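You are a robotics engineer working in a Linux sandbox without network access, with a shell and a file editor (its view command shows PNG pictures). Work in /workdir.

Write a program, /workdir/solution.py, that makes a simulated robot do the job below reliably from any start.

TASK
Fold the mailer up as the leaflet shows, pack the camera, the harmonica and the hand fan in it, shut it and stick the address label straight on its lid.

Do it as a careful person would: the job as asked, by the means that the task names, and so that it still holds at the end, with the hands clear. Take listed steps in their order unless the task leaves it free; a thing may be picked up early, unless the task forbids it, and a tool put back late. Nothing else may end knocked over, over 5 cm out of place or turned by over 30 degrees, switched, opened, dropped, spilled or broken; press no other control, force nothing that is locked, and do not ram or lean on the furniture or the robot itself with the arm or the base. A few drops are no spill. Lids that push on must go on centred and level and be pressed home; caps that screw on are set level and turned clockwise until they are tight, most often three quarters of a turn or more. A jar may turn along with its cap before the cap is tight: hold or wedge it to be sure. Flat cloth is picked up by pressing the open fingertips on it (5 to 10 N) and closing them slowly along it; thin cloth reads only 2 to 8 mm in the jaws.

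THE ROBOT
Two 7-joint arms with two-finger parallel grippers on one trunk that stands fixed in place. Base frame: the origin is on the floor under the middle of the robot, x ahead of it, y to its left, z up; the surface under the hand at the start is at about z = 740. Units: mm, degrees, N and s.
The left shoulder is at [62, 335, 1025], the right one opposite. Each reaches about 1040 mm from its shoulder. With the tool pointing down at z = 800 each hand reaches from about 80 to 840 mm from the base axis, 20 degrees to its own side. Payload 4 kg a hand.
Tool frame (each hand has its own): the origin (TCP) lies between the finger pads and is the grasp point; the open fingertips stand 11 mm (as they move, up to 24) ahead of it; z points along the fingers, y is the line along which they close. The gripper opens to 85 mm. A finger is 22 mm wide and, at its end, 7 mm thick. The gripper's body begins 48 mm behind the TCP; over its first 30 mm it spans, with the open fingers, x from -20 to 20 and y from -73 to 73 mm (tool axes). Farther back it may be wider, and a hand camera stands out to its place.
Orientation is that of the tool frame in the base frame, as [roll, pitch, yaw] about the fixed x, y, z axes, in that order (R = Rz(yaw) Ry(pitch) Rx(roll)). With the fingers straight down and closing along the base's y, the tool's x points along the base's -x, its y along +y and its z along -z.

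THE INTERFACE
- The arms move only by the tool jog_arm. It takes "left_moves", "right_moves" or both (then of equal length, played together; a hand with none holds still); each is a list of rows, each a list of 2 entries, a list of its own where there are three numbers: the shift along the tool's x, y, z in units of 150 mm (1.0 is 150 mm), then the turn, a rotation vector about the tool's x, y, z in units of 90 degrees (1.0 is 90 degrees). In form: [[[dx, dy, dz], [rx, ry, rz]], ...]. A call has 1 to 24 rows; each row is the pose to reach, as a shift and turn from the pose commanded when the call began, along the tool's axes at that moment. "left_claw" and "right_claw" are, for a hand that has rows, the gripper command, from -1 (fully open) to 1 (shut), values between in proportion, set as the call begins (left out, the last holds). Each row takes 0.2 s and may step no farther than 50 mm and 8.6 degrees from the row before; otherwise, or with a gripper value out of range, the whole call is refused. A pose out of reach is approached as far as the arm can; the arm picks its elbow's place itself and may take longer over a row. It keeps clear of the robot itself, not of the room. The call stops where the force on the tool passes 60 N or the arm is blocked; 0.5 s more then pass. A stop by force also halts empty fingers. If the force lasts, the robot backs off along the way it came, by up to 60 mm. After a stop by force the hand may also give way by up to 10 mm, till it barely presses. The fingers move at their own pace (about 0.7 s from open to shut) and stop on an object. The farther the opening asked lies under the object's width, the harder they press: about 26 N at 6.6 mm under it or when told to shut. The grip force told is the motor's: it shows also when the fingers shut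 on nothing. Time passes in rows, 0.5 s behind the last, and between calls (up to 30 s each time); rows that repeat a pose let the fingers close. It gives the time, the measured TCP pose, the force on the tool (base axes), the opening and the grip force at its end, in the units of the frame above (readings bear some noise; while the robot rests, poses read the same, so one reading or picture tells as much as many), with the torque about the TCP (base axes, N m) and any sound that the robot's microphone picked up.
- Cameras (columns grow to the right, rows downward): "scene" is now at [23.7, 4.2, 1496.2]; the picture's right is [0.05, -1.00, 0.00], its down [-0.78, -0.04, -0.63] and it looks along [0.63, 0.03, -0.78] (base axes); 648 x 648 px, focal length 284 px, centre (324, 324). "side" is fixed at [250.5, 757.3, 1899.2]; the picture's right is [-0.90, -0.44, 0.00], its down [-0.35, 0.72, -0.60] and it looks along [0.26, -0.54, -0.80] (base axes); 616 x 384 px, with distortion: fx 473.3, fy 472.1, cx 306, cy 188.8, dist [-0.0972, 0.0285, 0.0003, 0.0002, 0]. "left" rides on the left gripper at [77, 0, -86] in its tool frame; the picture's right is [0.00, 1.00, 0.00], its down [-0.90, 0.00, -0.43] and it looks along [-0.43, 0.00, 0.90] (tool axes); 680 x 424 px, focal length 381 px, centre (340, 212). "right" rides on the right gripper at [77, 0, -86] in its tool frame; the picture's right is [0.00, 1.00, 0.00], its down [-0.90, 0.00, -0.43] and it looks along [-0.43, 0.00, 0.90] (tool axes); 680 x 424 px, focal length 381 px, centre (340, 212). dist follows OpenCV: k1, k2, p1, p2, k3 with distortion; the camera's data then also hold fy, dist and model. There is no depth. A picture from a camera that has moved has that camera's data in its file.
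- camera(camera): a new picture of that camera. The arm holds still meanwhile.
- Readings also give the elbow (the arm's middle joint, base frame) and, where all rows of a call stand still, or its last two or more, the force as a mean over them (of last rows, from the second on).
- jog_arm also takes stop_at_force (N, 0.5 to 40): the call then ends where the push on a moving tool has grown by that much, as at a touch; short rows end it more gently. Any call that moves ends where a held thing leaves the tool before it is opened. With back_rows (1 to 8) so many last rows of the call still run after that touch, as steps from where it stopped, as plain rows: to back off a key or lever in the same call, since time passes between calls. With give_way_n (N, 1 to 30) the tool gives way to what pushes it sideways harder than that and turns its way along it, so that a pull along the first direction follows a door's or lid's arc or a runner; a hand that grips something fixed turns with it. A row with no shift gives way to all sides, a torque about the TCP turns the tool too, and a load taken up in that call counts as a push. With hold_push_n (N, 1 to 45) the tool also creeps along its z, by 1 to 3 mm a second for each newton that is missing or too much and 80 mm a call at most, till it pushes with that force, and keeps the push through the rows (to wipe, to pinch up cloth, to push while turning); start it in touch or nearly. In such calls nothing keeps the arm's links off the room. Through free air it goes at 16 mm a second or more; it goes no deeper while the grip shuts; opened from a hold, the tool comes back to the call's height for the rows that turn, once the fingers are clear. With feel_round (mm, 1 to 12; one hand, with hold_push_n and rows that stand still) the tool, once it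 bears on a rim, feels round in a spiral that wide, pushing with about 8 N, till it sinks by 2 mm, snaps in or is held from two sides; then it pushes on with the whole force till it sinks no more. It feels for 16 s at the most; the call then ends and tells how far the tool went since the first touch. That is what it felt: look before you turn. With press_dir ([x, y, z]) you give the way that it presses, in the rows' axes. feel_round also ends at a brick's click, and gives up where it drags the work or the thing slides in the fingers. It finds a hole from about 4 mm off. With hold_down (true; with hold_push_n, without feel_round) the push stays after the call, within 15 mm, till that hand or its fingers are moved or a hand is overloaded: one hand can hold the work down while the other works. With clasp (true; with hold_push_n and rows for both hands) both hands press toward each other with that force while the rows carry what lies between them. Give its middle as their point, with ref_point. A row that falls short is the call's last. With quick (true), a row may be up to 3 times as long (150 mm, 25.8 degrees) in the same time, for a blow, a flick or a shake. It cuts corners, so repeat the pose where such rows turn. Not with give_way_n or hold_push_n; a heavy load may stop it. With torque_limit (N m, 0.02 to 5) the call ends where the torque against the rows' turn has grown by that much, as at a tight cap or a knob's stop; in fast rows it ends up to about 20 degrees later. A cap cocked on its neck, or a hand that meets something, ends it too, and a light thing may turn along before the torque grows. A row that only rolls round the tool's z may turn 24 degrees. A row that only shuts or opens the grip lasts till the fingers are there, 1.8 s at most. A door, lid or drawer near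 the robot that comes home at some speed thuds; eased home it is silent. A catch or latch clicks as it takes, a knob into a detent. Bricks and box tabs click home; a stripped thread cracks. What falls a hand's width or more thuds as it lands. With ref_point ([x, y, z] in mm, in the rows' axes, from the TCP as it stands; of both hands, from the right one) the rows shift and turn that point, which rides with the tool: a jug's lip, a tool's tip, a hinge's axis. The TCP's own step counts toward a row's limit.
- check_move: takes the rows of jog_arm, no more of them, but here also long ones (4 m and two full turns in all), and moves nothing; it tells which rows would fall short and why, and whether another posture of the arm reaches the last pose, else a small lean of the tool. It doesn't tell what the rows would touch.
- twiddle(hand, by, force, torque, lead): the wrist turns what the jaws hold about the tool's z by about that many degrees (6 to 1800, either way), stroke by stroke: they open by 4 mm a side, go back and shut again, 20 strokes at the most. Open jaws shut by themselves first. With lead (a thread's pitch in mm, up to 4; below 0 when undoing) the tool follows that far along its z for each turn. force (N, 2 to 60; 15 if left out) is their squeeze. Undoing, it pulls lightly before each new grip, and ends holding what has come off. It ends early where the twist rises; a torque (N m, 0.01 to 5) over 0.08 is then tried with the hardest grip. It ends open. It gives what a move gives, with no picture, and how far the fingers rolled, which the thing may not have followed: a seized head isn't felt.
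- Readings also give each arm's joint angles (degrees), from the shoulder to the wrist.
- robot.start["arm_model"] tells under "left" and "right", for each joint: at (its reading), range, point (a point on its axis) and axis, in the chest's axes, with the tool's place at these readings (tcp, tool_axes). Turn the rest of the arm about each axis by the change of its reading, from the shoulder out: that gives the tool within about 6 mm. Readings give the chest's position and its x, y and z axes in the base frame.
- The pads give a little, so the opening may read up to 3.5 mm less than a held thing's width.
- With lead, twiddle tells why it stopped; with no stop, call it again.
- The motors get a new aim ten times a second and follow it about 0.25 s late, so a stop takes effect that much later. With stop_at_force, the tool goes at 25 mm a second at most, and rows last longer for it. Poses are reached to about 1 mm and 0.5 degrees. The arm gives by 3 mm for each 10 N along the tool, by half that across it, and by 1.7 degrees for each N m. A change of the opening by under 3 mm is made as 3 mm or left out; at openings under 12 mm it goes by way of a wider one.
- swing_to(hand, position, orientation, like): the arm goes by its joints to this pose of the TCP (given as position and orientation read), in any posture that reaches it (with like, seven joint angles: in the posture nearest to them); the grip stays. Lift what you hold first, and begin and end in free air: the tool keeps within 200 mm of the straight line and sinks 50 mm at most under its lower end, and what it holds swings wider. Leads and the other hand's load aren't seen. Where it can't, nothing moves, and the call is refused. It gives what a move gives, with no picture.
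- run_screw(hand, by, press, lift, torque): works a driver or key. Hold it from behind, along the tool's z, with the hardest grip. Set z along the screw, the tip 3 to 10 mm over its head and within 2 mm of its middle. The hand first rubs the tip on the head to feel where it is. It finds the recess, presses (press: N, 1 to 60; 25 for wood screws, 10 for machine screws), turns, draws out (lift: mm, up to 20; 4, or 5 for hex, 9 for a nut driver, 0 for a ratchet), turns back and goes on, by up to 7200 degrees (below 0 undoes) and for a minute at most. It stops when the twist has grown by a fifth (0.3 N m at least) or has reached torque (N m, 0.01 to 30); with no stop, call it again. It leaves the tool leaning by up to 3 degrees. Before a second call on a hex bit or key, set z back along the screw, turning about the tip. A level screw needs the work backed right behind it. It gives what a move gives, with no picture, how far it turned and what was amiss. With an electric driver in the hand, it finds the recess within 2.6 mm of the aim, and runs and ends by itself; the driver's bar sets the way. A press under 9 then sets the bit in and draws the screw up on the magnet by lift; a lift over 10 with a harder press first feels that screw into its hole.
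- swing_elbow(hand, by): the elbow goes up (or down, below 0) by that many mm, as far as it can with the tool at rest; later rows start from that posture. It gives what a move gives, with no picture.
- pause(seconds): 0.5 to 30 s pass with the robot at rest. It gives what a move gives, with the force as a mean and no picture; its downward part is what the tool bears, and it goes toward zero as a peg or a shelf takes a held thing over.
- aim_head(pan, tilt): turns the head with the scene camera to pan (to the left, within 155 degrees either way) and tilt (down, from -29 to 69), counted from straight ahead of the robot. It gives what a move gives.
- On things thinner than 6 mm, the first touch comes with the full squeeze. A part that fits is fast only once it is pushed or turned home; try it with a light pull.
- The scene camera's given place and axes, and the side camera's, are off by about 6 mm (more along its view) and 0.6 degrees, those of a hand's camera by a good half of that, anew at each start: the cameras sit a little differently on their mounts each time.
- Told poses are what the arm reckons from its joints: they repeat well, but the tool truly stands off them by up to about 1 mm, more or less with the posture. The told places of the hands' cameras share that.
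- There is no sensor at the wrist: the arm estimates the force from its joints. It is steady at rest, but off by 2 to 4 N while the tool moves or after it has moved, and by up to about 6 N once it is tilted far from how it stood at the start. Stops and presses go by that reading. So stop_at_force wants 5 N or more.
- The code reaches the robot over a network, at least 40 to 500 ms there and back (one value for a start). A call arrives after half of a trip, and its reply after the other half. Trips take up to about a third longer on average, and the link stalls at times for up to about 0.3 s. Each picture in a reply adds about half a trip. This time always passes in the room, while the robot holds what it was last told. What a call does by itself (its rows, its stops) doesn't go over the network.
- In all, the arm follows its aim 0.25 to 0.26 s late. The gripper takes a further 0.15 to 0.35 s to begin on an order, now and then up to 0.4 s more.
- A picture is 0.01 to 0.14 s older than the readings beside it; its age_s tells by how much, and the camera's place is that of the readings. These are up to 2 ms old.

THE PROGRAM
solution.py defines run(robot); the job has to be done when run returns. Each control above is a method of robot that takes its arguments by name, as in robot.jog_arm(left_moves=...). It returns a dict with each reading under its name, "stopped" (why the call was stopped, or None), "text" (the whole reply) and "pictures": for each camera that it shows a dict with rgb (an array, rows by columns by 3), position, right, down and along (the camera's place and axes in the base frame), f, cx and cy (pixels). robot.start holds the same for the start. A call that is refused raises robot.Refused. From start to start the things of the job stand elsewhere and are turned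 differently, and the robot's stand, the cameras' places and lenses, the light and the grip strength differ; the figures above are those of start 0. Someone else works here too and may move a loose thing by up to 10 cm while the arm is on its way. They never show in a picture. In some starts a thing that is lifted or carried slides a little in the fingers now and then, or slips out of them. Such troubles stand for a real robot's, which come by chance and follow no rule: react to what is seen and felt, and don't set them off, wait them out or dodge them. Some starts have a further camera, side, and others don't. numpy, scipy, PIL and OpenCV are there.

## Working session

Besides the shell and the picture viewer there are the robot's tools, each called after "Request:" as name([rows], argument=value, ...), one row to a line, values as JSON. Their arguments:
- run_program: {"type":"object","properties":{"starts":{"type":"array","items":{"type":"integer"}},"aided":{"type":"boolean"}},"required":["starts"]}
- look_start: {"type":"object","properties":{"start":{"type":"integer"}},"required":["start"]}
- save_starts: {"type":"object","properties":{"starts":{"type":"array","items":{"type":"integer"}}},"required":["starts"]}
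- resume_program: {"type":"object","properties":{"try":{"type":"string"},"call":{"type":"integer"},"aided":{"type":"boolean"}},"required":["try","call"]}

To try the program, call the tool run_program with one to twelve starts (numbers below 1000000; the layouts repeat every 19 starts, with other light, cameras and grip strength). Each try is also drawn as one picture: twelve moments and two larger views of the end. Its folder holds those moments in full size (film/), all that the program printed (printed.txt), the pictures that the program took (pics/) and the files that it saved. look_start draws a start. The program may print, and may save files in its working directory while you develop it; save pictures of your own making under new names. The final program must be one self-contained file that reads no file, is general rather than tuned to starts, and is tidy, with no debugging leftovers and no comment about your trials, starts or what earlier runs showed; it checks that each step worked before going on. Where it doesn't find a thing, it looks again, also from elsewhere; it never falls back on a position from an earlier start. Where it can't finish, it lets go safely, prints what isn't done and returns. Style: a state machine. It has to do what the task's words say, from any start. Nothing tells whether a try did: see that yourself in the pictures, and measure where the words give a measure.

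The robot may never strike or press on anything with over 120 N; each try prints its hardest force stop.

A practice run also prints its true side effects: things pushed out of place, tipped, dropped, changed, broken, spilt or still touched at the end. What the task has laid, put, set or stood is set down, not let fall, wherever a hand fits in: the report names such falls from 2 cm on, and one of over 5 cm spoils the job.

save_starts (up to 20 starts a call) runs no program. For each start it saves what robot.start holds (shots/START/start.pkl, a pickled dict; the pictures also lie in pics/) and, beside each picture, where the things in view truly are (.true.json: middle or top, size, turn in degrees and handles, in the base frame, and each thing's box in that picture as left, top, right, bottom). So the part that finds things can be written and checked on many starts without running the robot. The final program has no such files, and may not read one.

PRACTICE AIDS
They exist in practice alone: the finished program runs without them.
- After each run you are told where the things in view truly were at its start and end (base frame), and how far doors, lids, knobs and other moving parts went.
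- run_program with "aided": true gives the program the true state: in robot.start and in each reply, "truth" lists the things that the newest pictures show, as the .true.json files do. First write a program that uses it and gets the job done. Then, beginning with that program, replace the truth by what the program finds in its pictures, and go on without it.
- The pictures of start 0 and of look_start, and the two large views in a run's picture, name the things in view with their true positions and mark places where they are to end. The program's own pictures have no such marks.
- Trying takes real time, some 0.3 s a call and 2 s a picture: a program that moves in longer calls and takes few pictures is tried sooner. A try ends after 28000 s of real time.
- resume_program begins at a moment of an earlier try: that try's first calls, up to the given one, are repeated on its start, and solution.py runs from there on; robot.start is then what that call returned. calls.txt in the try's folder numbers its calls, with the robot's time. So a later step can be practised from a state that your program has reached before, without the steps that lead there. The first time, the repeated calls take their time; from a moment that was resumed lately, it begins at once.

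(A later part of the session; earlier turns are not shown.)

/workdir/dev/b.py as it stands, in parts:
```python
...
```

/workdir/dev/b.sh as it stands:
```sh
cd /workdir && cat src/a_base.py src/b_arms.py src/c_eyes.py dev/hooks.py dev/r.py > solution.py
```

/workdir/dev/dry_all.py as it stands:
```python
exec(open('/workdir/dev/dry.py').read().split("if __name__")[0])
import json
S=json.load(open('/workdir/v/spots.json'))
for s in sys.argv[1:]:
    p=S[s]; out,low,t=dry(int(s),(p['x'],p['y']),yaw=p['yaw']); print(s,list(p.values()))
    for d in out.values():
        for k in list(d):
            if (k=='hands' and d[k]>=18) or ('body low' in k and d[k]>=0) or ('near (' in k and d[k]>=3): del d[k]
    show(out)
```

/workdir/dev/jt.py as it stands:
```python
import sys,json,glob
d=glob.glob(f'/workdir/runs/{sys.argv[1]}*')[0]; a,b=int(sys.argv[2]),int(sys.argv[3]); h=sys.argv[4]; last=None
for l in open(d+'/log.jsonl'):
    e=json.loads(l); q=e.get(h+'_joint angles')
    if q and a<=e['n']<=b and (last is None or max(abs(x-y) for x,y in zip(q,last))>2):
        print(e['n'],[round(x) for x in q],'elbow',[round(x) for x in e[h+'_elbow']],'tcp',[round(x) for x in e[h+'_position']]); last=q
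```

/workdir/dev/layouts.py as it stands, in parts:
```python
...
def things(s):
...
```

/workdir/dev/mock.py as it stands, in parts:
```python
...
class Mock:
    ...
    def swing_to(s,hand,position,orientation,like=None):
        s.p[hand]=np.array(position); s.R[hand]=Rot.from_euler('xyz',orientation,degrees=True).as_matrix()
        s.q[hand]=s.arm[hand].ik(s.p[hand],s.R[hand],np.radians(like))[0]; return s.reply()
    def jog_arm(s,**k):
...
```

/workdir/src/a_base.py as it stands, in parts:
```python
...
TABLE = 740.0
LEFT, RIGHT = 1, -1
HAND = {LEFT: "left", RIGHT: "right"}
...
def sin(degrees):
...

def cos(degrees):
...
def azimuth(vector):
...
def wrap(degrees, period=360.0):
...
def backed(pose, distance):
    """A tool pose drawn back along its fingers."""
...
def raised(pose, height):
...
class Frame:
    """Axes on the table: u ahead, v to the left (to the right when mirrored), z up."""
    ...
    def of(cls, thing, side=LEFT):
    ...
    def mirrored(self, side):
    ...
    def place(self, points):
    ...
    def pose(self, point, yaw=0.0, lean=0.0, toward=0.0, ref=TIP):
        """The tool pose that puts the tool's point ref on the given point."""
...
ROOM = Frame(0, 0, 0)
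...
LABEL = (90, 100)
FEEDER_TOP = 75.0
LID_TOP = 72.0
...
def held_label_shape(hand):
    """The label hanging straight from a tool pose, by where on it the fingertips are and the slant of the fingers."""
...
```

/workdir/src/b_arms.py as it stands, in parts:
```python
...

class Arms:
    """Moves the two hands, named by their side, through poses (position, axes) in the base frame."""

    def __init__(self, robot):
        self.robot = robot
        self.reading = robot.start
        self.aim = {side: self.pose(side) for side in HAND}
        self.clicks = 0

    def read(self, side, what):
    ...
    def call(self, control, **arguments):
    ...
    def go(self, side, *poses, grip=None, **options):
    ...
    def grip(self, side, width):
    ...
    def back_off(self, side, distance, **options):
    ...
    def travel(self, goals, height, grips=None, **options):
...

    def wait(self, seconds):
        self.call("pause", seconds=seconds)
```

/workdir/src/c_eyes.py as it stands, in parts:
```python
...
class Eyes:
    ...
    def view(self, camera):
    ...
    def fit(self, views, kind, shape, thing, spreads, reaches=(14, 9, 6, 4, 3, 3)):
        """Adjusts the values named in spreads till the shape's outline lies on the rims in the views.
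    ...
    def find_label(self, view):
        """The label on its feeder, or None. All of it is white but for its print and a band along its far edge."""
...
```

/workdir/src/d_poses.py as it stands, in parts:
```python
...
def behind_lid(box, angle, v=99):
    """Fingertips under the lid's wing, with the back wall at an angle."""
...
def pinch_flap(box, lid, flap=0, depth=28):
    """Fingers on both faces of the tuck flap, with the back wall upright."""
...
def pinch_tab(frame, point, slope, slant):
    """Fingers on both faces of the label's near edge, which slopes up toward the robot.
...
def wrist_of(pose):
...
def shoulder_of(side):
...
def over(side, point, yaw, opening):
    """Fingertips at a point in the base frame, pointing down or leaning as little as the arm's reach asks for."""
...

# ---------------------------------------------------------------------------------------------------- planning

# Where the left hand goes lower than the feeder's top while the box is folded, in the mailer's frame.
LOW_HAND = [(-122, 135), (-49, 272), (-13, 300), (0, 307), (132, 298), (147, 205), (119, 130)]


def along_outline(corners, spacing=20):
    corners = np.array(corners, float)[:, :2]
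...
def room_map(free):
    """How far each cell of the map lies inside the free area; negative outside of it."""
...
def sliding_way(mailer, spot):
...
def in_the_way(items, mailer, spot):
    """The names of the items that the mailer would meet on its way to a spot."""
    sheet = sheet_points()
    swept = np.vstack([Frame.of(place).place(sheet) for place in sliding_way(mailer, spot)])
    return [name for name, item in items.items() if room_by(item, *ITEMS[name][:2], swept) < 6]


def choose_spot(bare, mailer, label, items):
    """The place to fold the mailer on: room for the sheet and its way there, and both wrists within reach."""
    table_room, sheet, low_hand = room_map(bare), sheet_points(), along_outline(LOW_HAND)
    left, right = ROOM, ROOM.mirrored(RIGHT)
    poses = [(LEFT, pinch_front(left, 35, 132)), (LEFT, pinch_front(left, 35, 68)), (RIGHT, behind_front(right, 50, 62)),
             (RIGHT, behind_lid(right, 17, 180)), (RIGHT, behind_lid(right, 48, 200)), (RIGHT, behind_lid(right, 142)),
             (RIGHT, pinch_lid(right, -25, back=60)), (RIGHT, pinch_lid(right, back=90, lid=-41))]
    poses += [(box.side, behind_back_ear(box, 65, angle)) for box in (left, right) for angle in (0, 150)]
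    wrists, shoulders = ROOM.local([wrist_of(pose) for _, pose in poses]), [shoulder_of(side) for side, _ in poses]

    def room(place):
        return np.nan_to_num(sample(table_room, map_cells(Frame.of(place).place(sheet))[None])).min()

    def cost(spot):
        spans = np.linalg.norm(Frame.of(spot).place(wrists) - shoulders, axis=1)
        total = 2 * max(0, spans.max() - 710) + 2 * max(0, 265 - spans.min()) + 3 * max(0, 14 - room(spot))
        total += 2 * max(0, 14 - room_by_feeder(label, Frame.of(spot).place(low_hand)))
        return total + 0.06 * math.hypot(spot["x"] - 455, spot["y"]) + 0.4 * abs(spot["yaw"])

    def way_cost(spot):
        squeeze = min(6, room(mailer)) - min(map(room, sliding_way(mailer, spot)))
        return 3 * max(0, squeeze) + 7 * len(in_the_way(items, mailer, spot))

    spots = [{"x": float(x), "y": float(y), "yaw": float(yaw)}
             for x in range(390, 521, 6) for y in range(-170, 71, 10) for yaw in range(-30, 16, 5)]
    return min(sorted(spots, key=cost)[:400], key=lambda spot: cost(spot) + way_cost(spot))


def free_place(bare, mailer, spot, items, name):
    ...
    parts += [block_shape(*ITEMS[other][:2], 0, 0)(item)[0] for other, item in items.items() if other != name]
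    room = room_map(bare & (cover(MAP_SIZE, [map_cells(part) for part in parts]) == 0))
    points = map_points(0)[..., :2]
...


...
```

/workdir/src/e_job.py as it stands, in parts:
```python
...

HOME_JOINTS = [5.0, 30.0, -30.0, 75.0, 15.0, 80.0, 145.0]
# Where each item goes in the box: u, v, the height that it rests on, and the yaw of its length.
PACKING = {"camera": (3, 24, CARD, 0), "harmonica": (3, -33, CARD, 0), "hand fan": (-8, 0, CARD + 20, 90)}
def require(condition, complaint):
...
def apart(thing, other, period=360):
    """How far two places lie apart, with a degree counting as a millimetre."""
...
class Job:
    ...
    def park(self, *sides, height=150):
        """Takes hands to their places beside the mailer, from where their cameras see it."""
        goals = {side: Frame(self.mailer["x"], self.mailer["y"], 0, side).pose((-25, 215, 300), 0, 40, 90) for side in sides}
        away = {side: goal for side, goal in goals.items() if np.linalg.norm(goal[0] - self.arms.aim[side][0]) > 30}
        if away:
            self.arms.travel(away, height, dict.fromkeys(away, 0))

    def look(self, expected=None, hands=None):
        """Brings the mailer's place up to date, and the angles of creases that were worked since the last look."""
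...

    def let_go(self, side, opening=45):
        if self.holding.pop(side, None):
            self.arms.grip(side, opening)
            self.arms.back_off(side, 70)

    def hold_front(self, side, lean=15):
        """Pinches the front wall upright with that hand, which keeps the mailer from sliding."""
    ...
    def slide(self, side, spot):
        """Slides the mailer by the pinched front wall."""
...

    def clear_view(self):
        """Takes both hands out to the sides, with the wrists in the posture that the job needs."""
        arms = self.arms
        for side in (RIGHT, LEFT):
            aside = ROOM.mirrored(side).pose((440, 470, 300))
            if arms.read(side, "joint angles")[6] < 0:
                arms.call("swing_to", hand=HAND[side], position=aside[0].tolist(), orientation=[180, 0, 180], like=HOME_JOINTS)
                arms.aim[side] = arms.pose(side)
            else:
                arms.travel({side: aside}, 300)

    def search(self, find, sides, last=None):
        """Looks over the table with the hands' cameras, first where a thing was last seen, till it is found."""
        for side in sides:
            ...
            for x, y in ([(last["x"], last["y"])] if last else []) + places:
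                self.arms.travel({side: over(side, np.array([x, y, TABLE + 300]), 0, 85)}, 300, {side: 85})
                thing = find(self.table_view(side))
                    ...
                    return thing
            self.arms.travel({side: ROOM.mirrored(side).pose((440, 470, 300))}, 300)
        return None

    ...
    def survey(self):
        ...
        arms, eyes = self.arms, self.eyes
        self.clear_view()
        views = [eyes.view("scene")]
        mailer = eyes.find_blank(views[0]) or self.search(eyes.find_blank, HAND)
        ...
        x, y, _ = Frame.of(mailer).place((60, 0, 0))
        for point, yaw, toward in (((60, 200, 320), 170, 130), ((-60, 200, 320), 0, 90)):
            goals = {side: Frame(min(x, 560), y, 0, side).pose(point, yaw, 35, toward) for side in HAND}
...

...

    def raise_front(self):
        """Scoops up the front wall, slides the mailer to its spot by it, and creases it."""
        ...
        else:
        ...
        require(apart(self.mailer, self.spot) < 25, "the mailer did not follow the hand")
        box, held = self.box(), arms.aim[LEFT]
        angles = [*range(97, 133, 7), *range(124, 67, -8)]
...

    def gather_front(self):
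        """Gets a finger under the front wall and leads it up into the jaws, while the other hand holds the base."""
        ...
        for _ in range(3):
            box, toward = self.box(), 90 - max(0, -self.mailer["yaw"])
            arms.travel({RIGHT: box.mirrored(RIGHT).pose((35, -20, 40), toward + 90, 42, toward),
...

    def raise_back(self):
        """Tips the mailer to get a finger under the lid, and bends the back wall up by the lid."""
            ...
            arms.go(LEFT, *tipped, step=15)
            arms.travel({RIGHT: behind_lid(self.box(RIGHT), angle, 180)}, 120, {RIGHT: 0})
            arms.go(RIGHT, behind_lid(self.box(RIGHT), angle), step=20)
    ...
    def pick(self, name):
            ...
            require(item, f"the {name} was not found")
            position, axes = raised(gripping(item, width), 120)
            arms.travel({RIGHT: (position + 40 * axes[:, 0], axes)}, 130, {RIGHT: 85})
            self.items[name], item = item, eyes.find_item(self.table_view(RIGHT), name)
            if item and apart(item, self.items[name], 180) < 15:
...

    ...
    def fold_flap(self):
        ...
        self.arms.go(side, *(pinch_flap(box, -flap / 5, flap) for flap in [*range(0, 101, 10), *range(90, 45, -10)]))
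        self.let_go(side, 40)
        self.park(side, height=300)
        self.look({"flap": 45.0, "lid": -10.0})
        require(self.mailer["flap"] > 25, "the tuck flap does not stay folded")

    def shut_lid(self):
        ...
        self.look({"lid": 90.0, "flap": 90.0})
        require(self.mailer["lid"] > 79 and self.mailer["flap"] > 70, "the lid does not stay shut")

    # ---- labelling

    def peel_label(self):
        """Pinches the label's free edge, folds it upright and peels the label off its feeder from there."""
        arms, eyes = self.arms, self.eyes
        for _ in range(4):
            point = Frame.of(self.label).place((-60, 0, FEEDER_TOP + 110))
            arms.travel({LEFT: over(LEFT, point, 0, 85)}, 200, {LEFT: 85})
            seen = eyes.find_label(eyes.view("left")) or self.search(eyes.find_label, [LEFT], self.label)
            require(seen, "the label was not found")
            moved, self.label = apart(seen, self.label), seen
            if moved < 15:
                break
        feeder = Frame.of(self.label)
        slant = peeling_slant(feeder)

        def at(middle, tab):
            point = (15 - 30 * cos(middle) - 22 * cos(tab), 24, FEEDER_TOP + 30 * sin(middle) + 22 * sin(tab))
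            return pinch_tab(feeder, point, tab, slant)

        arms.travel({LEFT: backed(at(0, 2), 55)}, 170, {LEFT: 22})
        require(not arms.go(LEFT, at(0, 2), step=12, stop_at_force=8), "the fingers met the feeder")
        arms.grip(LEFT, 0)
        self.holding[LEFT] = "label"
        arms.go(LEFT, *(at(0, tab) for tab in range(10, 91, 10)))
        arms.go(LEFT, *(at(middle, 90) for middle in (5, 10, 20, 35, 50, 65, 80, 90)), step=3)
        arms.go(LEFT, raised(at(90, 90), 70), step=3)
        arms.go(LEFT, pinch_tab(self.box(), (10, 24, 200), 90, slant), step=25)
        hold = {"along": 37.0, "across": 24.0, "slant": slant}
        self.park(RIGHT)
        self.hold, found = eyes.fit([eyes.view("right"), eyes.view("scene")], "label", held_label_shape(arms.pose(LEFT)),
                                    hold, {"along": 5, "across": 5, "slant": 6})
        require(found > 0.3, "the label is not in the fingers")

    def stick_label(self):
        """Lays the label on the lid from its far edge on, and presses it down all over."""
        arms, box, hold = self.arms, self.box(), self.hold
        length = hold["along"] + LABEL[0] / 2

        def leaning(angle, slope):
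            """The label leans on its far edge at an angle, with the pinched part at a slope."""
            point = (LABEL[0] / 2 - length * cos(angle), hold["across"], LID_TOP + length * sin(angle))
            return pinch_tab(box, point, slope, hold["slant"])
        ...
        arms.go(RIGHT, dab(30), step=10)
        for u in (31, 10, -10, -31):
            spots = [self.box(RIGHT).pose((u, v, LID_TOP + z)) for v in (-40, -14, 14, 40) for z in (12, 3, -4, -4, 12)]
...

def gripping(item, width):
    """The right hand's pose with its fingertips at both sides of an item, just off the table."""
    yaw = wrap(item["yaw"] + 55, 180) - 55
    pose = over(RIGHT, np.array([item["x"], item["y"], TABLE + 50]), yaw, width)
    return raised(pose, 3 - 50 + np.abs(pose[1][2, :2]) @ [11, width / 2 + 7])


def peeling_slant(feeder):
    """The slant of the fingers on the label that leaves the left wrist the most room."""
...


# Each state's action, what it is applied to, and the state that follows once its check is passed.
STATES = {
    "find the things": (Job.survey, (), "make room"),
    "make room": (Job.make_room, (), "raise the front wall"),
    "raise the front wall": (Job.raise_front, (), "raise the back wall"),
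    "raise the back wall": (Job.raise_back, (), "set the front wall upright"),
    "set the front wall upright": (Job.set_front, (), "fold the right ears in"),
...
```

```bash
cd /workdir && cat > dev/x.py <<'E'
def un(self,side):
    arms=self.arms
    aside=ROOM.mirrored(RIGHT).pose((440,470,300),25)
    arms.travel({RIGHT:aside},300); print(arms.read(RIGHT,'joint angles'),arms.reading['t'])
    e=Rotation.from_matrix(aside[1]).as_euler('xyz',degrees=True).tolist()
    r=arms.call('swing_to',hand='right',position=aside[0].tolist(),orientation=e,like=[-60,40,-85,88,30,85,135]); print(r['text'][:300]); print(arms.read(RIGHT,'joint angles'),arms.reading['t'])
    raise SystemExit
STATES['fold the left ears in']=(un,(LEFT,),None)
E
python3 dev/b.py 071_start16 "fold the left ears" tries=1 x=x
cat > dev/moved.py <<'E'
"""sudden moves of things"""
import sys,json,glob,re,numpy as np
for r in sys.argv[1:]:
  for d in sorted(glob.glob(f'/workdir/runs/{r}*')):
    last={}; o=[]
    for l in open(d+'/log.jsonl'):
        e=json.loads(l)
        for t in e.get('truth',[]):
            n=t['name']
            if n in('camera','harmonica','hand fan','address label','label feeder') or n=='mailer' and e['n']<14:
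                c=np.array(t['centre'])
                if n in last and np.linalg.norm(c[:2]-last[n][0][:2])>5 and abs(c[2]-last[n][0][2])<2: o.append('%s #%d-%d t%.0f %s'%(n,last[n][1],e['n'],e.get('t',0),(c-last[n][0])[:2].round()))
                last[n]=c,e['n']
    print(d.split('/')[-1],*o,sep=' | ')
E
python3 dev/moved.py 071; python3 -c "
import sys; sys.path.insert(0,'dev')
from layouts import things
print([(s,*[round(x) for x in things(s)['mailer']['centre'][:2]],round(things(s)['mailer']['yaw']+90)) for s in range(19)])"
```

```text
resume 071_start16 call 92 fold the left ears in
071_start10 | harmonica #38-39 t89 [-4. 28.] | camera #330-331 t695 [9. 0.] | harmonica #330-331 t695 [9. 0.] | hand fan #330-331 t695 [9. 0.]
071_start16 | camera #318-319 t594 [23.  0.] | harmonica #318-319 t594 [24.  0.] | hand fan #318-319 t594 [23.  0.] | camera #335-336 t626 [-8.  1.] | harmonica #335-336 t626 [-8.  0.] | hand fan #335-336 t626 [-8.  1.]
071_start2 | hand fan #35-36 t84 [ 2. 75.]
071_start7
[(0, 420, -34, 7), (1, 404, -94, 18), (2, 373, -15, 1), (3, 524, -70, -23), (4, 546, -128, 48), (5, 393, 14, 11), (6, 564, -92, 6), (7, 448, 117, -60), (8, 397, -11, 25), (9, 411, 51, -30), (10, 477, 24, -21), (11, 554, 13, 49), (12, 536, -117, 5), (13, 505, -29, 0), (14, 568, 44, 10), (15, 511, -111, 15), (16, 558, -21, 9), (17, 553, 98, -31), (18, 478, 45, -2)]
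```

Request:
resume_program(try="071_start16", call=92)

```text
start 16: the program ran to its end; ended at 213 s after 2 calls; force stops 0; side effects: return box front is still touched; picture: runs/074_start16/film.png
truly, at the start (base frame, mm): mailer middle [558.0, -21.0, 741.0], turned -81.0 degrees; camera middle [472.0, -376.0, 750.0], turned -57.0 degrees; mailer inside top [561.0, -21.0, 743.0], turned -81.0 degrees; harmonica middle [590.0, -376.0, 749.0], turned 67.0 degrees; hand fan middle [703.0, -282.0, 748.0], turned 92.0 degrees; address label middle [529.0, 433.0, 815.0], turned -70.0 degrees; mailer right front ear middle [481.0, -163.0, 741.0], turned to -0.0 degrees (shut 90.0, open 0.0); mailer left front ear middle [442.0, 91.0, 741.0], turned to -0.0 degrees (shut 90.0, open 0.0); mailer right inner wall middle [590.0, -232.0, 741.0], turned to 0.0 degrees (shut 90.0, open 0.0); mailer right wall top middle [584.0, -195.0, 741.0], turned to 0.0 degrees (shut 90.0, open 0.0); mailer left outer wall middle [537.0, 115.0, 741.0], turned to 0.0 degrees (shut 90.0, open 0.0); mailer front wall middle [460.0, -36.0, 741.0], turned to 0.0 degrees (shut 90.0, open 0.0); mailer right outer wall middle [578.0, -158.0, 741.0], turned to 0.0 degrees (shut 90.0, open 0.0); mailer left wall top middle [531.0, 153.0, 741.0], turned to 0.0 degrees (shut 90.0, open 0.0); mailer left inner wall middle [525.0, 189.0, 741.0], turned to 0.0 degrees (shut 90.0, open 0.0); mailer left back ear middle [634.0, 121.0, 741.0], turned to 0.0 degrees (shut 90.0, open 0.0)
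truly, at the end (base frame, mm): mailer middle [456.0, 5.0, 742.0], turned -86.0 degrees; camera middle [472.0, -376.0, 750.0], turned -57.0 degrees; mailer inside top [460.0, 5.0, 743.0], turned -86.0 degrees; harmonica middle [590.0, -376.0, 749.0], turned 67.0 degrees; hand fan middle [703.0, -282.0, 748.0], turned 92.0 degrees; address label middle [529.0, 433.0, 815.0], turned -70.0 degrees; mailer left front ear middle [365.0, 120.0, 775.0], turned to -41.1 degrees (shut 90.0, open 0.0); mailer front wall middle [392.0, 0.0, 776.0], turned to 89.7 degrees (shut 90.0, open 0.0); mailer left outer wall middle [446.0, 143.0, 742.0], turned to 0.1 degrees (shut 90.0, open 0.0); mailer left wall top middle [444.0, 180.0, 742.0], turned to -0.4 degrees (shut 90.0, open 0.0); mailer back wall middle [536.0, 11.0, 772.0], turned to 62.7 degrees (shut 90.0, open 0.0); mailer left back ear middle [527.0, 139.0, 771.0], turned to -1.1 degrees (shut 90.0, open 0.0); mailer right front ear middle [428.0, -95.0, 775.0], turned to 94.5 degrees (shut 90.0, open 0.0); mailer left inner wall middle [441.0, 217.0, 742.0], turned to 0.4 degrees (shut 90.0, open 0.0); mailer left lid wing middle [572.0, 131.0, 859.0], turned to 1.0 degrees (shut 90.0, open 0.0); mailer lid middle [580.0, 14.0, 858.0], turned to 0.2 degrees (shut 90.0, open 0.0)
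truly, parts that move: mailer right front ear turns from 90 (shut) to 0 (open) degrees: -0 at the start, -78 to 168.9 on the way, 94.5 at the end; mailer left front ear turns from 90 (shut) to 0 (open) degrees: -0 at the start, -78 to 0.3 on the way, -41.1 at the end; mailer right inner wall turns from 90 (shut) to 0 (open) degrees: 0 at the start, 0 to 0.1 on the way, 0.1 at the end; mailer right wall top turns from 90 (shut) to 0 (open) degrees: 0 at the start, 0 to 0.1 on the way, 0.1 at the end; mailer left outer wall turns from 90 (shut) to 0 (open) degrees: 0 at the start, 0 to 1.9 on the way, 0.1 at the end; mailer front wall turns from 90 (shut) to 0 (open) degrees: 0 at the start, 0 to 161.2 on the way, 89.7 at the end; mailer right outer wall turns from 90 (shut) to 0 (open) degrees: 0 at the start, 0 to 0.3 on the way, 0 at the end; mailer left wall top turns from 90 (shut) to 0 (open) degrees: 0 at the start, -1.2 to 2.2 on the way, -0.4 at the end
t: 213.4
left_position: [387.8, 62.9, 805.4]
left_orientation: [-179.8, -14.7, -86.0]
left_contact_force: [-0.1, -0.4, -0.9]
left_moment: [-0.07, 0.01, 0.15]
left_grip_width: 2.8
left_gripper_force: 34.2
left_joint angles: [11.0, 35.5, -26.9, 118.9, 10.4, 19.8, 44.3]
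left_elbow: [299.0, 289.9, 1369.
[-68.5  34.9 -83.7  86.4  34.6  89.3 140.6] 213.4
FAILS []
```

```bash
cd /workdir && cat runs/074*/out.txt
```

```text
fold the left ears in #92 t197
[ -5.9  13.4  18.8  88.2 175.5 -79.3   0. ] 199.1
t: 213.4
left_position: [387.8, 62.9, 805.4]
left_orientation: [-179.8, -14.7, -86.0]
left_contact_force: [-0.1, -0.4, -0.9]
left_moment: [-0.07, 0.01, 0.15]
left_grip_width: 2.8
left_gripper_force: 34.2
left_joint angles: [11.0, 35.5, -26.9, 118.9, 10.4, 19.8, 44.3]
left_elbow: [299.0, 289.9, 1369.
[-68.5  34.9 -83.7  86.4  34.6  89.3 140.6] 213.4
```

```bash
cd /workdir && python3 - <<'E'
import re
def sub(f,a,b,n=1):
    s=open(f).read(); assert s.count(a)>=1,(f,a); assert n==0 or s.count(a)==n,(f,a,s.count(a)); open(f,'w').write(s.replace(a,b))
B,D,J='src/b_arms.py','src/d_poses.py','src/e_job.py'
sub(B,'''    def wait(self, seconds):''','''    def swing(self, side, pose):
        """Goes to a pose by the joints, into the posture that leaves the wrist the most room."""
        angles = Rotation.from_matrix(pose[1]).as_euler("xyz", degrees=True)
        self.call("swing_to", hand=HAND[side], position=pose[0].tolist(), orientation=angles.tolist(), like=EASY_JOINTS)
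        self.aim[side] = self.pose(side)

    def wound_up(self, side):
        """Whether a hand that points down and ahead does so with its wrist flipped or turned the long way round."""
        return min(self.read(side, "joint angles")[5:]) < 0

    def wait(self, seconds):''')
sub(B,'class Arms:','EASY_JOINTS = [-60.0, 40.0, -85.0, 88.0, 30.0, 85.0, 135.0]\n\n\nclass Arms:')
sub(J,'HOME_JOINTS = [5.0, 30.0, -30.0, 75.0, 15.0, 80.0, 145.0]\n','')
s=open(J).read()
a=s.index('    def clear_view(self):'); b=s.index('    def search(')
s=s[:a]+s[b:]
s=s.replace('''        self.clear_view()
''','''        for side in (RIGHT, LEFT):
            if arms.wound_up(side):
                arms.swing(side, aside(side))
            arms.travel({side: aside(side)}, 300)
''')
s=s.replace("self.arms.travel({side: ROOM.mirrored(side).pose((440, 470, 300))}, 300)","self.arms.travel({side: aside(side)}, 300)")
s=s.replace("over(side, np.array([x, y, TABLE + 300]), 0, 85)","over(side, np.array([x, y, TABLE + 300]), 20 * side, 85)")
s=s.replace("((-60, 200, 320), 0, 90)","((-60, 200, 320), 10, 90)")
s=s.replace('''        away = {side: goal for side, goal in goals.items() if np.linalg.norm(goal[0] - self.arms.aim[side][0]) > 30}
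        if away:
            self.arms.travel(away, height, dict.fromkeys(away, 0))
''','''        away = {side: goal for side, goal in goals.items() if np.linalg.norm(goal[0] - arms.aim[side][0]) > 30}
        arms.travel(away, height, dict.fromkeys(away, 0))
        for side in filter(arms.wound_up, away):
            arms.travel({side: aside(side)}, 300)
            arms.swing(side, aside(side))
            arms.travel({side: goals[side]}, 300)
''')
s=s.replace('''cameras see it."""
        goals =''','''cameras see it."""
        arms = self.arms
        goals =''')
# front wall with either hand
a=s.index('    def raise_front(self):'); b=s.index('    def raise_back(')
t=s[a:b]
t=t.replace('''        arms = self.arms
        if self.mailer["front"] > 55:
            self.hold_front(LEFT, lean=0)
        else:
            self.gather_front()
        self.park(RIGHT)
        self.slide(LEFT, self.spot)''','''        arms, side = self.arms, RIGHT if self.mailer["yaw"] > 30 else LEFT
        if self.mailer["front"] > 55:
            self.hold_front(side, lean=0)
        else:
            self.gather_front(side)
        self.park(-side)
        self.slide(side, self.spot)''')
t=t.replace("box, held = self.box(), arms.aim[LEFT]","box, held = self.box(side), arms.aim[side]").replace("def gather_front(self):","def gather_front(self, side):")
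t=t.replace('box, toward = self.box(), 90 - max(0, -self.mailer["yaw"])','box, toward = self.box(side), 90 - max(0, -side * self.mailer["yaw"])')
h,r=t.split('        self.park(-side)\n',1); r=r.replace('LEFT','side').replace('RIGHT','-side'); t=h+'        self.park(-side)\n'+r
s=s[:a]+t+s[b:]
s=s.replace('''            arms.travel({RIGHT: behind_lid(self.box(RIGHT), angle, 180)}, 120, {RIGHT: 0})''','''            arms.travel({RIGHT: backed(behind_lid(self.box(RIGHT), angle), 85)}, 120, {RIGHT: 0})''')
s=s.replace('''            position, axes = raised(gripping(item, width), 120)
            arms.travel({RIGHT: (position + 40 * axes[:, 0], axes)}, 130, {RIGHT: 85})
''','''            yaw = gripping_yaw(item)
            point = Frame(item["x"], item["y"], yaw).place((-40, 0, 130))
            arms.travel({RIGHT: over(RIGHT, point, yaw, 85)}, 130, {RIGHT: 85})
''')
s=s.replace('''def gripping(item, width):
    """The right hand's pose with its fingertips at both sides of an item, just off the table."""
    yaw = wrap(item["yaw"] + 55, 180) - 55
    pose = over(RIGHT, np.array([item["x"], item["y"], TABLE + 50]), yaw, width)
    return raised(pose, 3 - 50 + np.abs(pose[1][2, :2]) @ [11, width / 2 + 7])


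''','')
s=s.replace('''        self.let_go(side, 40)
        self.park(side, height=300)
        self.look({"flap": 45.0''','''        self.let_go(side, 40, distance=50)
        self.arms.go(side, *(pinch_flap(box, -flap / 5, flap, depth=-35) for flap in range(50, -1, -10)))
        self.park(side, height=300)
        self.look({"flap": 45.0''')
s=s.replace("def let_go(self, side, opening=45):","def let_go(self, side, opening=45, distance=70):").replace('''            self.arms.back_off(side, 70)

    def hold_front''','''            self.arms.back_off(side, distance)

    def hold_front''')
s=s.replace('''"the lid does not stay shut")
''','''"the lid does not stay shut")
        self.mailer.update(lid=90.0, flap=90.0)
''')
a=s.index('def peeling_slant'); b=s.index("# Each state's action")
s=s[:a]+s[b:]
a=s.index('    def peel_label(self):'); b=s.index('        for u in (31, 10, -10, -31):')
s=s[:a]+'''    def peel_label(self):
        """Pinches a corner of the label's free edge, folds it up and peels the label off its feeder from there."""
        arms, eyes = self.arms, self.eyes
        for _ in range(4):
            point = Frame.of(self.label).place((-60, -15, FEEDER_TOP + 110))
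            arms.travel({LEFT: over(LEFT, point, 20, 85)}, 200, {LEFT: 85})
            seen = eyes.find_label(eyes.view("left")) or self.search(eyes.find_label, [LEFT], self.label)
            require(seen, "the label was not found")
            moved, self.label = apart(seen, self.label), seen
            if moved < 15:
                break
        feeder = Frame.of(self.label)
        slant, steepest = peeling_angles(feeder)
        along = LABEL[0] / 2 - 19 + 11 * sin(slant)

        def at(middle, tab):
            point = (15 - 30 * cos(middle) - (along - 15) * cos(tab), 24, FEEDER_TOP + 30 * sin(middle) + (along - 15) * sin(tab))
            return pinch_tab(feeder, point, min(tab, steepest), slant)

        arms.travel({LEFT: backed(at(0, 2), 55)}, 170, {LEFT: 22})
        require(not arms.go(LEFT, at(0, 2), step=12, stop_at_force=8), "the fingers met the feeder")
        arms.grip(LEFT, 0)
        self.holding[LEFT] = "label"
        arms.go(LEFT, *(at(0, tab) for tab in range(10, 91, 10)), carrying=True)
        arms.go(LEFT, *(at(middle, 90) for middle in (5, 10, 20, 35, 50, 65)), step=3, carrying=True)
        arms.go(LEFT, raised(at(65, 90), 65), step=3, carrying=True)
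        arms.go(LEFT, pinch_tab(self.box(), (10, 24, 200), 90, slant), step=25, carrying=True)
        hold = {"along": along, "across": 24.0, "slant": slant}
        self.park(RIGHT)
        self.hold, found = eyes.fit([eyes.view("right"), eyes.view("scene")], "label", held_label_shape(arms.pose(LEFT)),
                                    hold, {"along": 5, "across": 5, "slant": 6})
        require(found > 0.3, "the label is not in the fingers")

    def stick_label(self):
        """Lays the label on the lid from its far edge on, and presses it down all over."""
        arms, box, hold = self.arms, self.box(), self.hold

        def leaning(slack, angle, slope):
            """The label leans on its far edge at an angle and sags by some slack, with the pinched part at a slope."""
            chord = hold["along"] + LABEL[0] / 2 - slack
            point = (LABEL[0] / 2 - chord * cos(angle), hold["across"], LID_TOP + chord * sin(angle))
            return pinch_tab(box, point, slope, hold["slant"])

        def dab(v, z):
            return self.box(RIGHT).pose((33, v, LID_TOP + z), 0, 20, 80)

        arms.go(LEFT, raised(leaning(0, 63, 56), 25), step=15, carrying=True)
        arms.go(LEFT, *(leaning(*key) for key in ((-2, 63, 56), (-1, 52, 60), (3, 44, 72), (9, 38, 82), (17, 30, 90))), step=3)
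        arms.travel({RIGHT: dab(35, 35)}, 150, {RIGHT: 0})
        arms.go(RIGHT, dab(35, 12), dab(35, -2), dab(35, 12), dab(-5, 12), dab(-5, -2), step=4)
        del self.holding[LEFT]
        arms.grip(LEFT, 12)
        arms.back_off(LEFT, 60, step=6)
        self.park(LEFT, height=200)
        arms.go(RIGHT, dab(-5, 30), step=10)
'''+s[b:]
open(J,'w').write(s)
sub(D,'''

# ---------------------------------------------------------------------------------------------------- planning
''','''

def aside(side):
    """Where a hand is clear of the table and of the head's view."""
    return ROOM.mirrored(side).pose((440, 470, 300), 25)


def gripping_yaw(item):
    return wrap(item["yaw"] + 85, 180) - 85


def gripping(item, width):
    """The right hand's pose with its fingertips at both sides of an item, just off the table."""
    pose = over(RIGHT, np.array([item["x"], item["y"], TABLE + 50]), gripping_yaw(item), width)
    return raised(pose, 3 - 50 + np.abs(pose[1][2, :2]) @ [11, width / 2 + 7])


def peeling_angles(feeder):
    """The slant of the fingers on the label, and the steepest slope to lift it at, that suit the left arm."""
    def cramped(angles):
        slant, steepest = angles
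        poses = pinch_tab(feeder, (-37, 24, FEEDER_TOP), 0, slant), pinch_tab(feeder, (2, 24, FEEDER_TOP + 115), steepest, slant)
        spans = [np.linalg.norm(wrist_of(pose) - shoulder_of(LEFT)) for pose in poses]
        hooked = azimuth(wrist_of(poses[0]) - shoulder_of(LEFT)) + 75 - feeder.yaw - slant
        return max(0, max(spans) - 700) + max(0, 300 - min(spans)) + max(0, hooked) + 0.1 * (slant - steepest)
    return min(((slant, steepest) for slant in range(100, 150, 4) for steepest in range(60, 91, 5)), key=cramped)


# ---------------------------------------------------------------------------------------------------- planning
''')
sub(D,'''(119, 130)]
''','''(119, 130)]
# Where the right hand goes lower than an item's top.
LOWEST_HAND = [(150, -165), (150, -235), (226, -235), (226, -165)]
''')
sub(D,'''    """The names of the items that the mailer would meet on its way to a spot."""''','''    """The names of the items that the mailer would meet on its way to a spot, or the hand that lifts its lid there."""''')
sub(D,'''for place in sliding_way(mailer, spot)])
    return [name''','''for place in sliding_way(mailer, spot)])
    swept = np.vstack([swept, Frame.of(spot).place(along_outline(LOWEST_HAND))])
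    return [name''')
sub(D,'''    room = room_map(bare & (cover''','''    parts += [Frame.of(spot).place(along_outline(LOWEST_HAND))]
    room = room_map(bare & (cover''')
sub(D,"(RIGHT, behind_lid(right, 17, 180))","(RIGHT, backed(behind_lid(right, 17), 85))")
E
python3 dev/t_plan.py; sed -i 's/s.q\[hand\]=s.arm\[hand\].ik(s.p\[hand\],s.R\[hand\],np.radians(like))\[0\]/s.q[hand]=s.arm[hand].ik(s.p[hand],s.R[hand],np.radians(like),200)[0]/' dev/mock.py; (python3 dev/dry_all.py 0 1 2 3 4 5 6 7 8 9 > v/d1.txt &  python3 dev/dry_all.py 10 11 12 13 14 15 16 17 18 > v/d2.txt; wait); cat v/d1.txt v/d2.txt
```

```text
0 [438.0, -20.0, 0.0] feeder 14 [] | 1 [396.0, -30.0, 0.0] feeder 15 [] | 2 [402.0, -10.0, 0.0] feeder 16 [] | 3 [390.0, -50.0, 5.0] feeder 14 [('camera', [344.0, -380.0])] | 4 [420.0, -120.0, -10.0] feeder -13 [('harmonica', [536.0, -468.0]), ('hand fan', [684.0, -472.0])] | 5 [450.0, 0.0, 0.0] feeder 71 [('hand fan', [668.0, -352.0])] | 6 [456.0, -40.0, 0.0] feeder 30 [('camera', [456.0, -400.0])] | 7 [444.0, 0.0, 0.0] feeder 56 [] | 8 [396.0, -40.0, 0.0] feeder 17 [('harmonica', [488.0, -440.0])] | 9 [444.0, -20.0, 0.0] feeder 18 [('camera', [472.0, -348.0])] | 10 [456.0, 0.0, 0.0] feeder 47 [('harmonica', [648.0, -324.0])] | 11 [456.0, 60.0, 0.0] feeder 16 [] | 12 [444.0, -90.0, -5.0] feeder 14 [] | 13 [492.0, 0.0, 0.0] feeder 43 [] | 14 [450.0, -20.0, 0.0] feeder 13 [] | 15 [450.0, -70.0, 0.0] feeder 16 [] | 16 [456.0, 0.0, 0.0] feeder 59 [] | 17 [456.0, 0.0, 0.0] feeder 52 [('camera', [392.0, -464.0])] | 18 [456.0, 0.0, 0.0] feeder 30 [] | 1.2133028507232666
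0 [438.0, -20.0, 0.0]
   fold the left ears in : left feeder 8
   fold the tuck flap : right near 246, right ik [4] 3
   stick the label on : hands 7
1 [396.0, -30.0, 0.0]
   set the front wall upright : right chest x 172, right ik [7] 10
   fold the right ears in : right near 260
   fold the tuck flap : right near 246, right ik [4] 6
2 [402.0, -10.0, 0.0]
   find the things : left ik [7] 10
   fold the tuck flap : right near 246, right ik [4] 3
3 [390.0, -50.0, 5.0]
   raise the back wall : left chest x 170
   set the front wall upright : right chest x 170
   fold the right ears in : right near 261
   raise the left wall : left near 248
   lock the left wall : left near 248
   fold the tuck flap : right near 246, right ik [4] 6
4 [420.0, -120.0, -10.0]
   raise the back wall : right ik [7] 102, left feeder -11
   set the front wall upright : right near 251
   fold the right ears in : right near 233
   raise the left wall : left feeder -5
   lock the left wall : left feeder -7
   fold the tuck flap : right near 246, right ik [4] 6
   peel the label : left near 215, left ik [4] 33
5 [450.0, 0.0, 0.0]
   fold the tuck flap : right near 246, right ik [4] 5
   stick the label on : hands 7
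6 [456.0, -40.0, 0.0]
   fold the tuck flap : right near 246, right ik [4] 4
7 [444.0, 0.0, 0.0]
   pack the camera : right near 258
   fold the tuck flap : right near 246, right ik [4] 6
   peel the label : left near 247
   stick the label on : hands 7
8 [396.0, -40.0, 0.0]
   set the front wall upright : right chest x 172, right ik [7] 5
   fold the right ears in : right near 257
   fold the tuck flap : right near 246, right ik [4] 5
   stick the label on : hands 7
9 [444.0, -20.0, 0.0]
   fold the tuck flap : right near 246, right ik [4] 5
   peel the label : left near 212, left ik [4] 38
10 [456.0, 0.0, 0.0]
   fold the tuck flap : right near 246, right ik [4] 3
   peel the label : left near 211, left ik [4] 41
11 [456.0, 60.0, 0.0]
   fold the tuck flap : right near 246, right ik [4] 3
   stick the label on : hands 11
12 [444.0, -90.0, -5.0]
   fold the tuck flap : right near 246, right ik [4] 4
13 [492.0, 0.0, 0.0]
   fold the tuck flap : right near 257
   shut the lid : right far 720
14 [450.0, -20.0, 0.0]
   fold the tuck flap : right near 246, right ik [4] 4
   stick the label on : hands 7
15 [450.0, -70.0, 0.0]
   fold the tuck flap : right near 246, right ik [4] 4
16 [456.0, 0.0, 0.0]
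   fold the tuck flap : right near 246, right ik [4] 3
17 [456.0, 0.0, 0.0]
   fold the tuck flap : right near 246, right ik [4] 5
18 [456.0, 0.0, 0.0]
   fold the tuck flap : right near 246, right ik [4] 3
   peel the label : left near 258
   stick the label on : hands 11
```

```bash
cd /workdir && python3 dev/jt.py 071_start16 342 362 left; python3 dev/jt.py 071_start7 352 364 left; python3 - <<'E'
import json,glob,numpy as np
for d in sorted(glob.glob('/workdir/runs/071*')):
    L=[json.loads(l) for l in open(d+'/log.jsonl')]
    for h in ('left','right'):
        E=[(e[h+'_elbow'][2],e['n'],e[h+'_elbow']) for e in L if h+'_elbow' in e]; print(d[-7:],h,[(n,np.round(p).tolist()) for z,n,p in sorted(E)[:1]])
E
```

```text
343 [-55, 44, -76, 100, 45, 73, 148] elbow [215, 573, 1331] tcp [469, 409, 936]
345 [-100, 123, -97, 84, 34, 78, 176] elbow [-11, 678, 798] tcp [444, 512, 816]
346 [-97, 125, -95, 90, 37, 69, 174] elbow [7, 675, 790] tcp [472, 464, 816]
348 [-85, 98, -76, 81, 11, 70, 102] elbow [86, 747, 971] tcp [498, 474, 844]
349 [-82, 96, -78, 76, 9, 72, 100] elbow [112, 746, 990] tcp [525, 484, 872]
350 [-82, 90, -82, 78, 6, 72, 95] elbow [107, 748, 1033] tcp [525, 483, 942]
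351 [-45, 89, -81, 107, 7, 29, 89] elbow [352, 633, 1039] tcp [489, 53, 944]
354 [-47, 87, -76, 124, 31, 2, 110] elbow [338, 645, 1051] tcp [470, 51, 914]
356 [-48, 94, -69, 127, 40, -5, 117] elbow [332, 650, 999] tcp [449, 51, 869]
361 [-60, 96, -74, 128, 42, 7, 118] elbow [261, 697, 984] tcp [435, 109, 881]
362 [-59, 62, -107, 97, 32, 73, 136] elbow [238, 654, 1226] tcp [452, 236, 1059]
353 [-70, 36, -83, 115, 40, 66, 150] elbow [132, 562, 1368] tcp [380, 415, 936]
355 [-96, 123, -103, 76, 35, 98, 175] elbow [10, 682, 799] tcp [381, 520, 816]
356 [-96, 126, -100, 85, 37, 90, 172] elbow [10, 671, 783] tcp [397, 466, 816]
358 [-85, 100, -80, 78, 18, 87, 102] elbow [84, 744, 955] tcp [424, 469, 842]
359 [-83, 98, -81, 76, 15, 87, 100] elbow [103, 746, 973] tcp [445, 471, 869]
361 [-82, 91, -84, 77, 10, 88, 95] elbow [108, 748, 1021] tcp [453, 472, 942]
362 [-48, 90, -82, 114, 12, 22, 85] elbow [335, 648, 1033] tcp [469, 57, 944]
start10 left [(107, [335.0, 649.0, 1018.0])]
start10 right [(38, [358.0, -604.0, 909.0])]
start16 left [(346, [7.0, 675.0, 790.0])]
start16 right [(82, [368.0, -611.0, 967.0])]
_start2 left [(104, [305.0, 673.0, 1023.0])]
_start2 right [(44, [367.0, -610.0, 960.0])]
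_start7 left [(356, [10.0, 671.0, 783.0])]
_start7 right [(87, [357.0, -617.0, 945.0])]
```

```bash
cd /workdir && cat > dev/ed.py <<'E'
def sub(f,a,b,n=1):
    s=open(f).read(); assert s.count(a)>=1,(f,a); assert n==0 or s.count(a)==n,(f,a,s.count(a)); open(f,'w').write(s.replace(a,b))
def between(f,a,b,new):
    s=open(f).read(); i=s.index(a); j=s.index(b,i); open(f,'w').write(s[:i]+new+s[j:])
A,B,C,D,J=['/workdir/src/%s.py'%n for n in ('a_base','b_arms','c_eyes','d_poses','e_job')]
E
python3 - <<'E'
exec(open('/workdir/dev/ed.py').read())
sub(D,'''        hooked = azimuth(wrist_of(poses[0]) - shoulder_of(LEFT)) + 75 - feeder.yaw - slant
''','''        bend = math.degrees(math.acos((wrist_of(poses[0]) - shoulder_of(LEFT)) @ poses[0][1][:, 2] / spans[0]))
        hooked = bend + 0.11 * spans[0] - 195
''')
sub(J,'''        arms.travel({LEFT: backed(at(0, 2), 55)}, 170, {LEFT: 22})
        require(not arms.go(LEFT, at(0, 2), step=12''','''        astride = pinch_tab(feeder, (-along - 1, 24, FEEDER_TOP + 1), 12, slant)
        arms.travel({LEFT: backed(astride, 55)}, 170, {LEFT: 22})
        require(not arms.go(LEFT, astride, step=12''')
sub(J,"range(10, 91, 10)), carrying=True)","range(20, 91, 10)), carrying=True)")
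sub(J,"-flap / 5","-flap / 4",2)
sub(J,"(33, v, LID_TOP + z), 0, 20, 80)","(33, v, LID_TOP + z), 0, 30, 80)")
sub(J,"dab(35, 35)}","dab(40, 35)}")
sub(J,"dab(35, 12), dab(35, -2), dab(35, 12), dab(-5, 12), dab(-5, -2)","dab(40, 12), dab(40, 1), dab(40, 12), dab(8, 12), dab(8, 1)")
sub(J,"dab(-5, 30)","dab(8, 30)")
E
(python3 dev/dry_all.py 0 1 2 3 4 5 6 7 8 9 > v/d1.txt &  python3 dev/dry_all.py 10 11 12 13 14 15 16 17 18 > v/d2.txt; wait); cat v/d1.txt v/d2.txt | grep -E "^[0-9]|peel|stick|tuck" | awk '/^[0-9]/{printf "\n%s",$1; next}{printf "%s;",$0}' | sed 's/  */ /g'
```

```text
0 fold the tuck flap : right near 255;
1 fold the tuck flap : right near 255;
2 fold the tuck flap : right near 255;
3 fold the tuck flap : right near 255;
4 fold the tuck flap : right near 255;
5 fold the tuck flap : right near 255;
6 fold the tuck flap : right near 255;
7 fold the tuck flap : right near 255;
8 fold the tuck flap : right near 255;
9 fold the tuck flap : right near 255;
10 fold the tuck flap : right near 255;
11 fold the tuck flap : right near 255;
12 fold the tuck flap : right near 255;
13
14 fold the tuck flap : right near 255;
15 fold the tuck flap : right near 255;
16 fold the tuck flap : right near 255;
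17 fold the tuck flap : right near 255;
18 fold the tuck flap : right near 255;
```

```bash
cd /workdir && python3 dev/b.py
```

```text
(no output)
```

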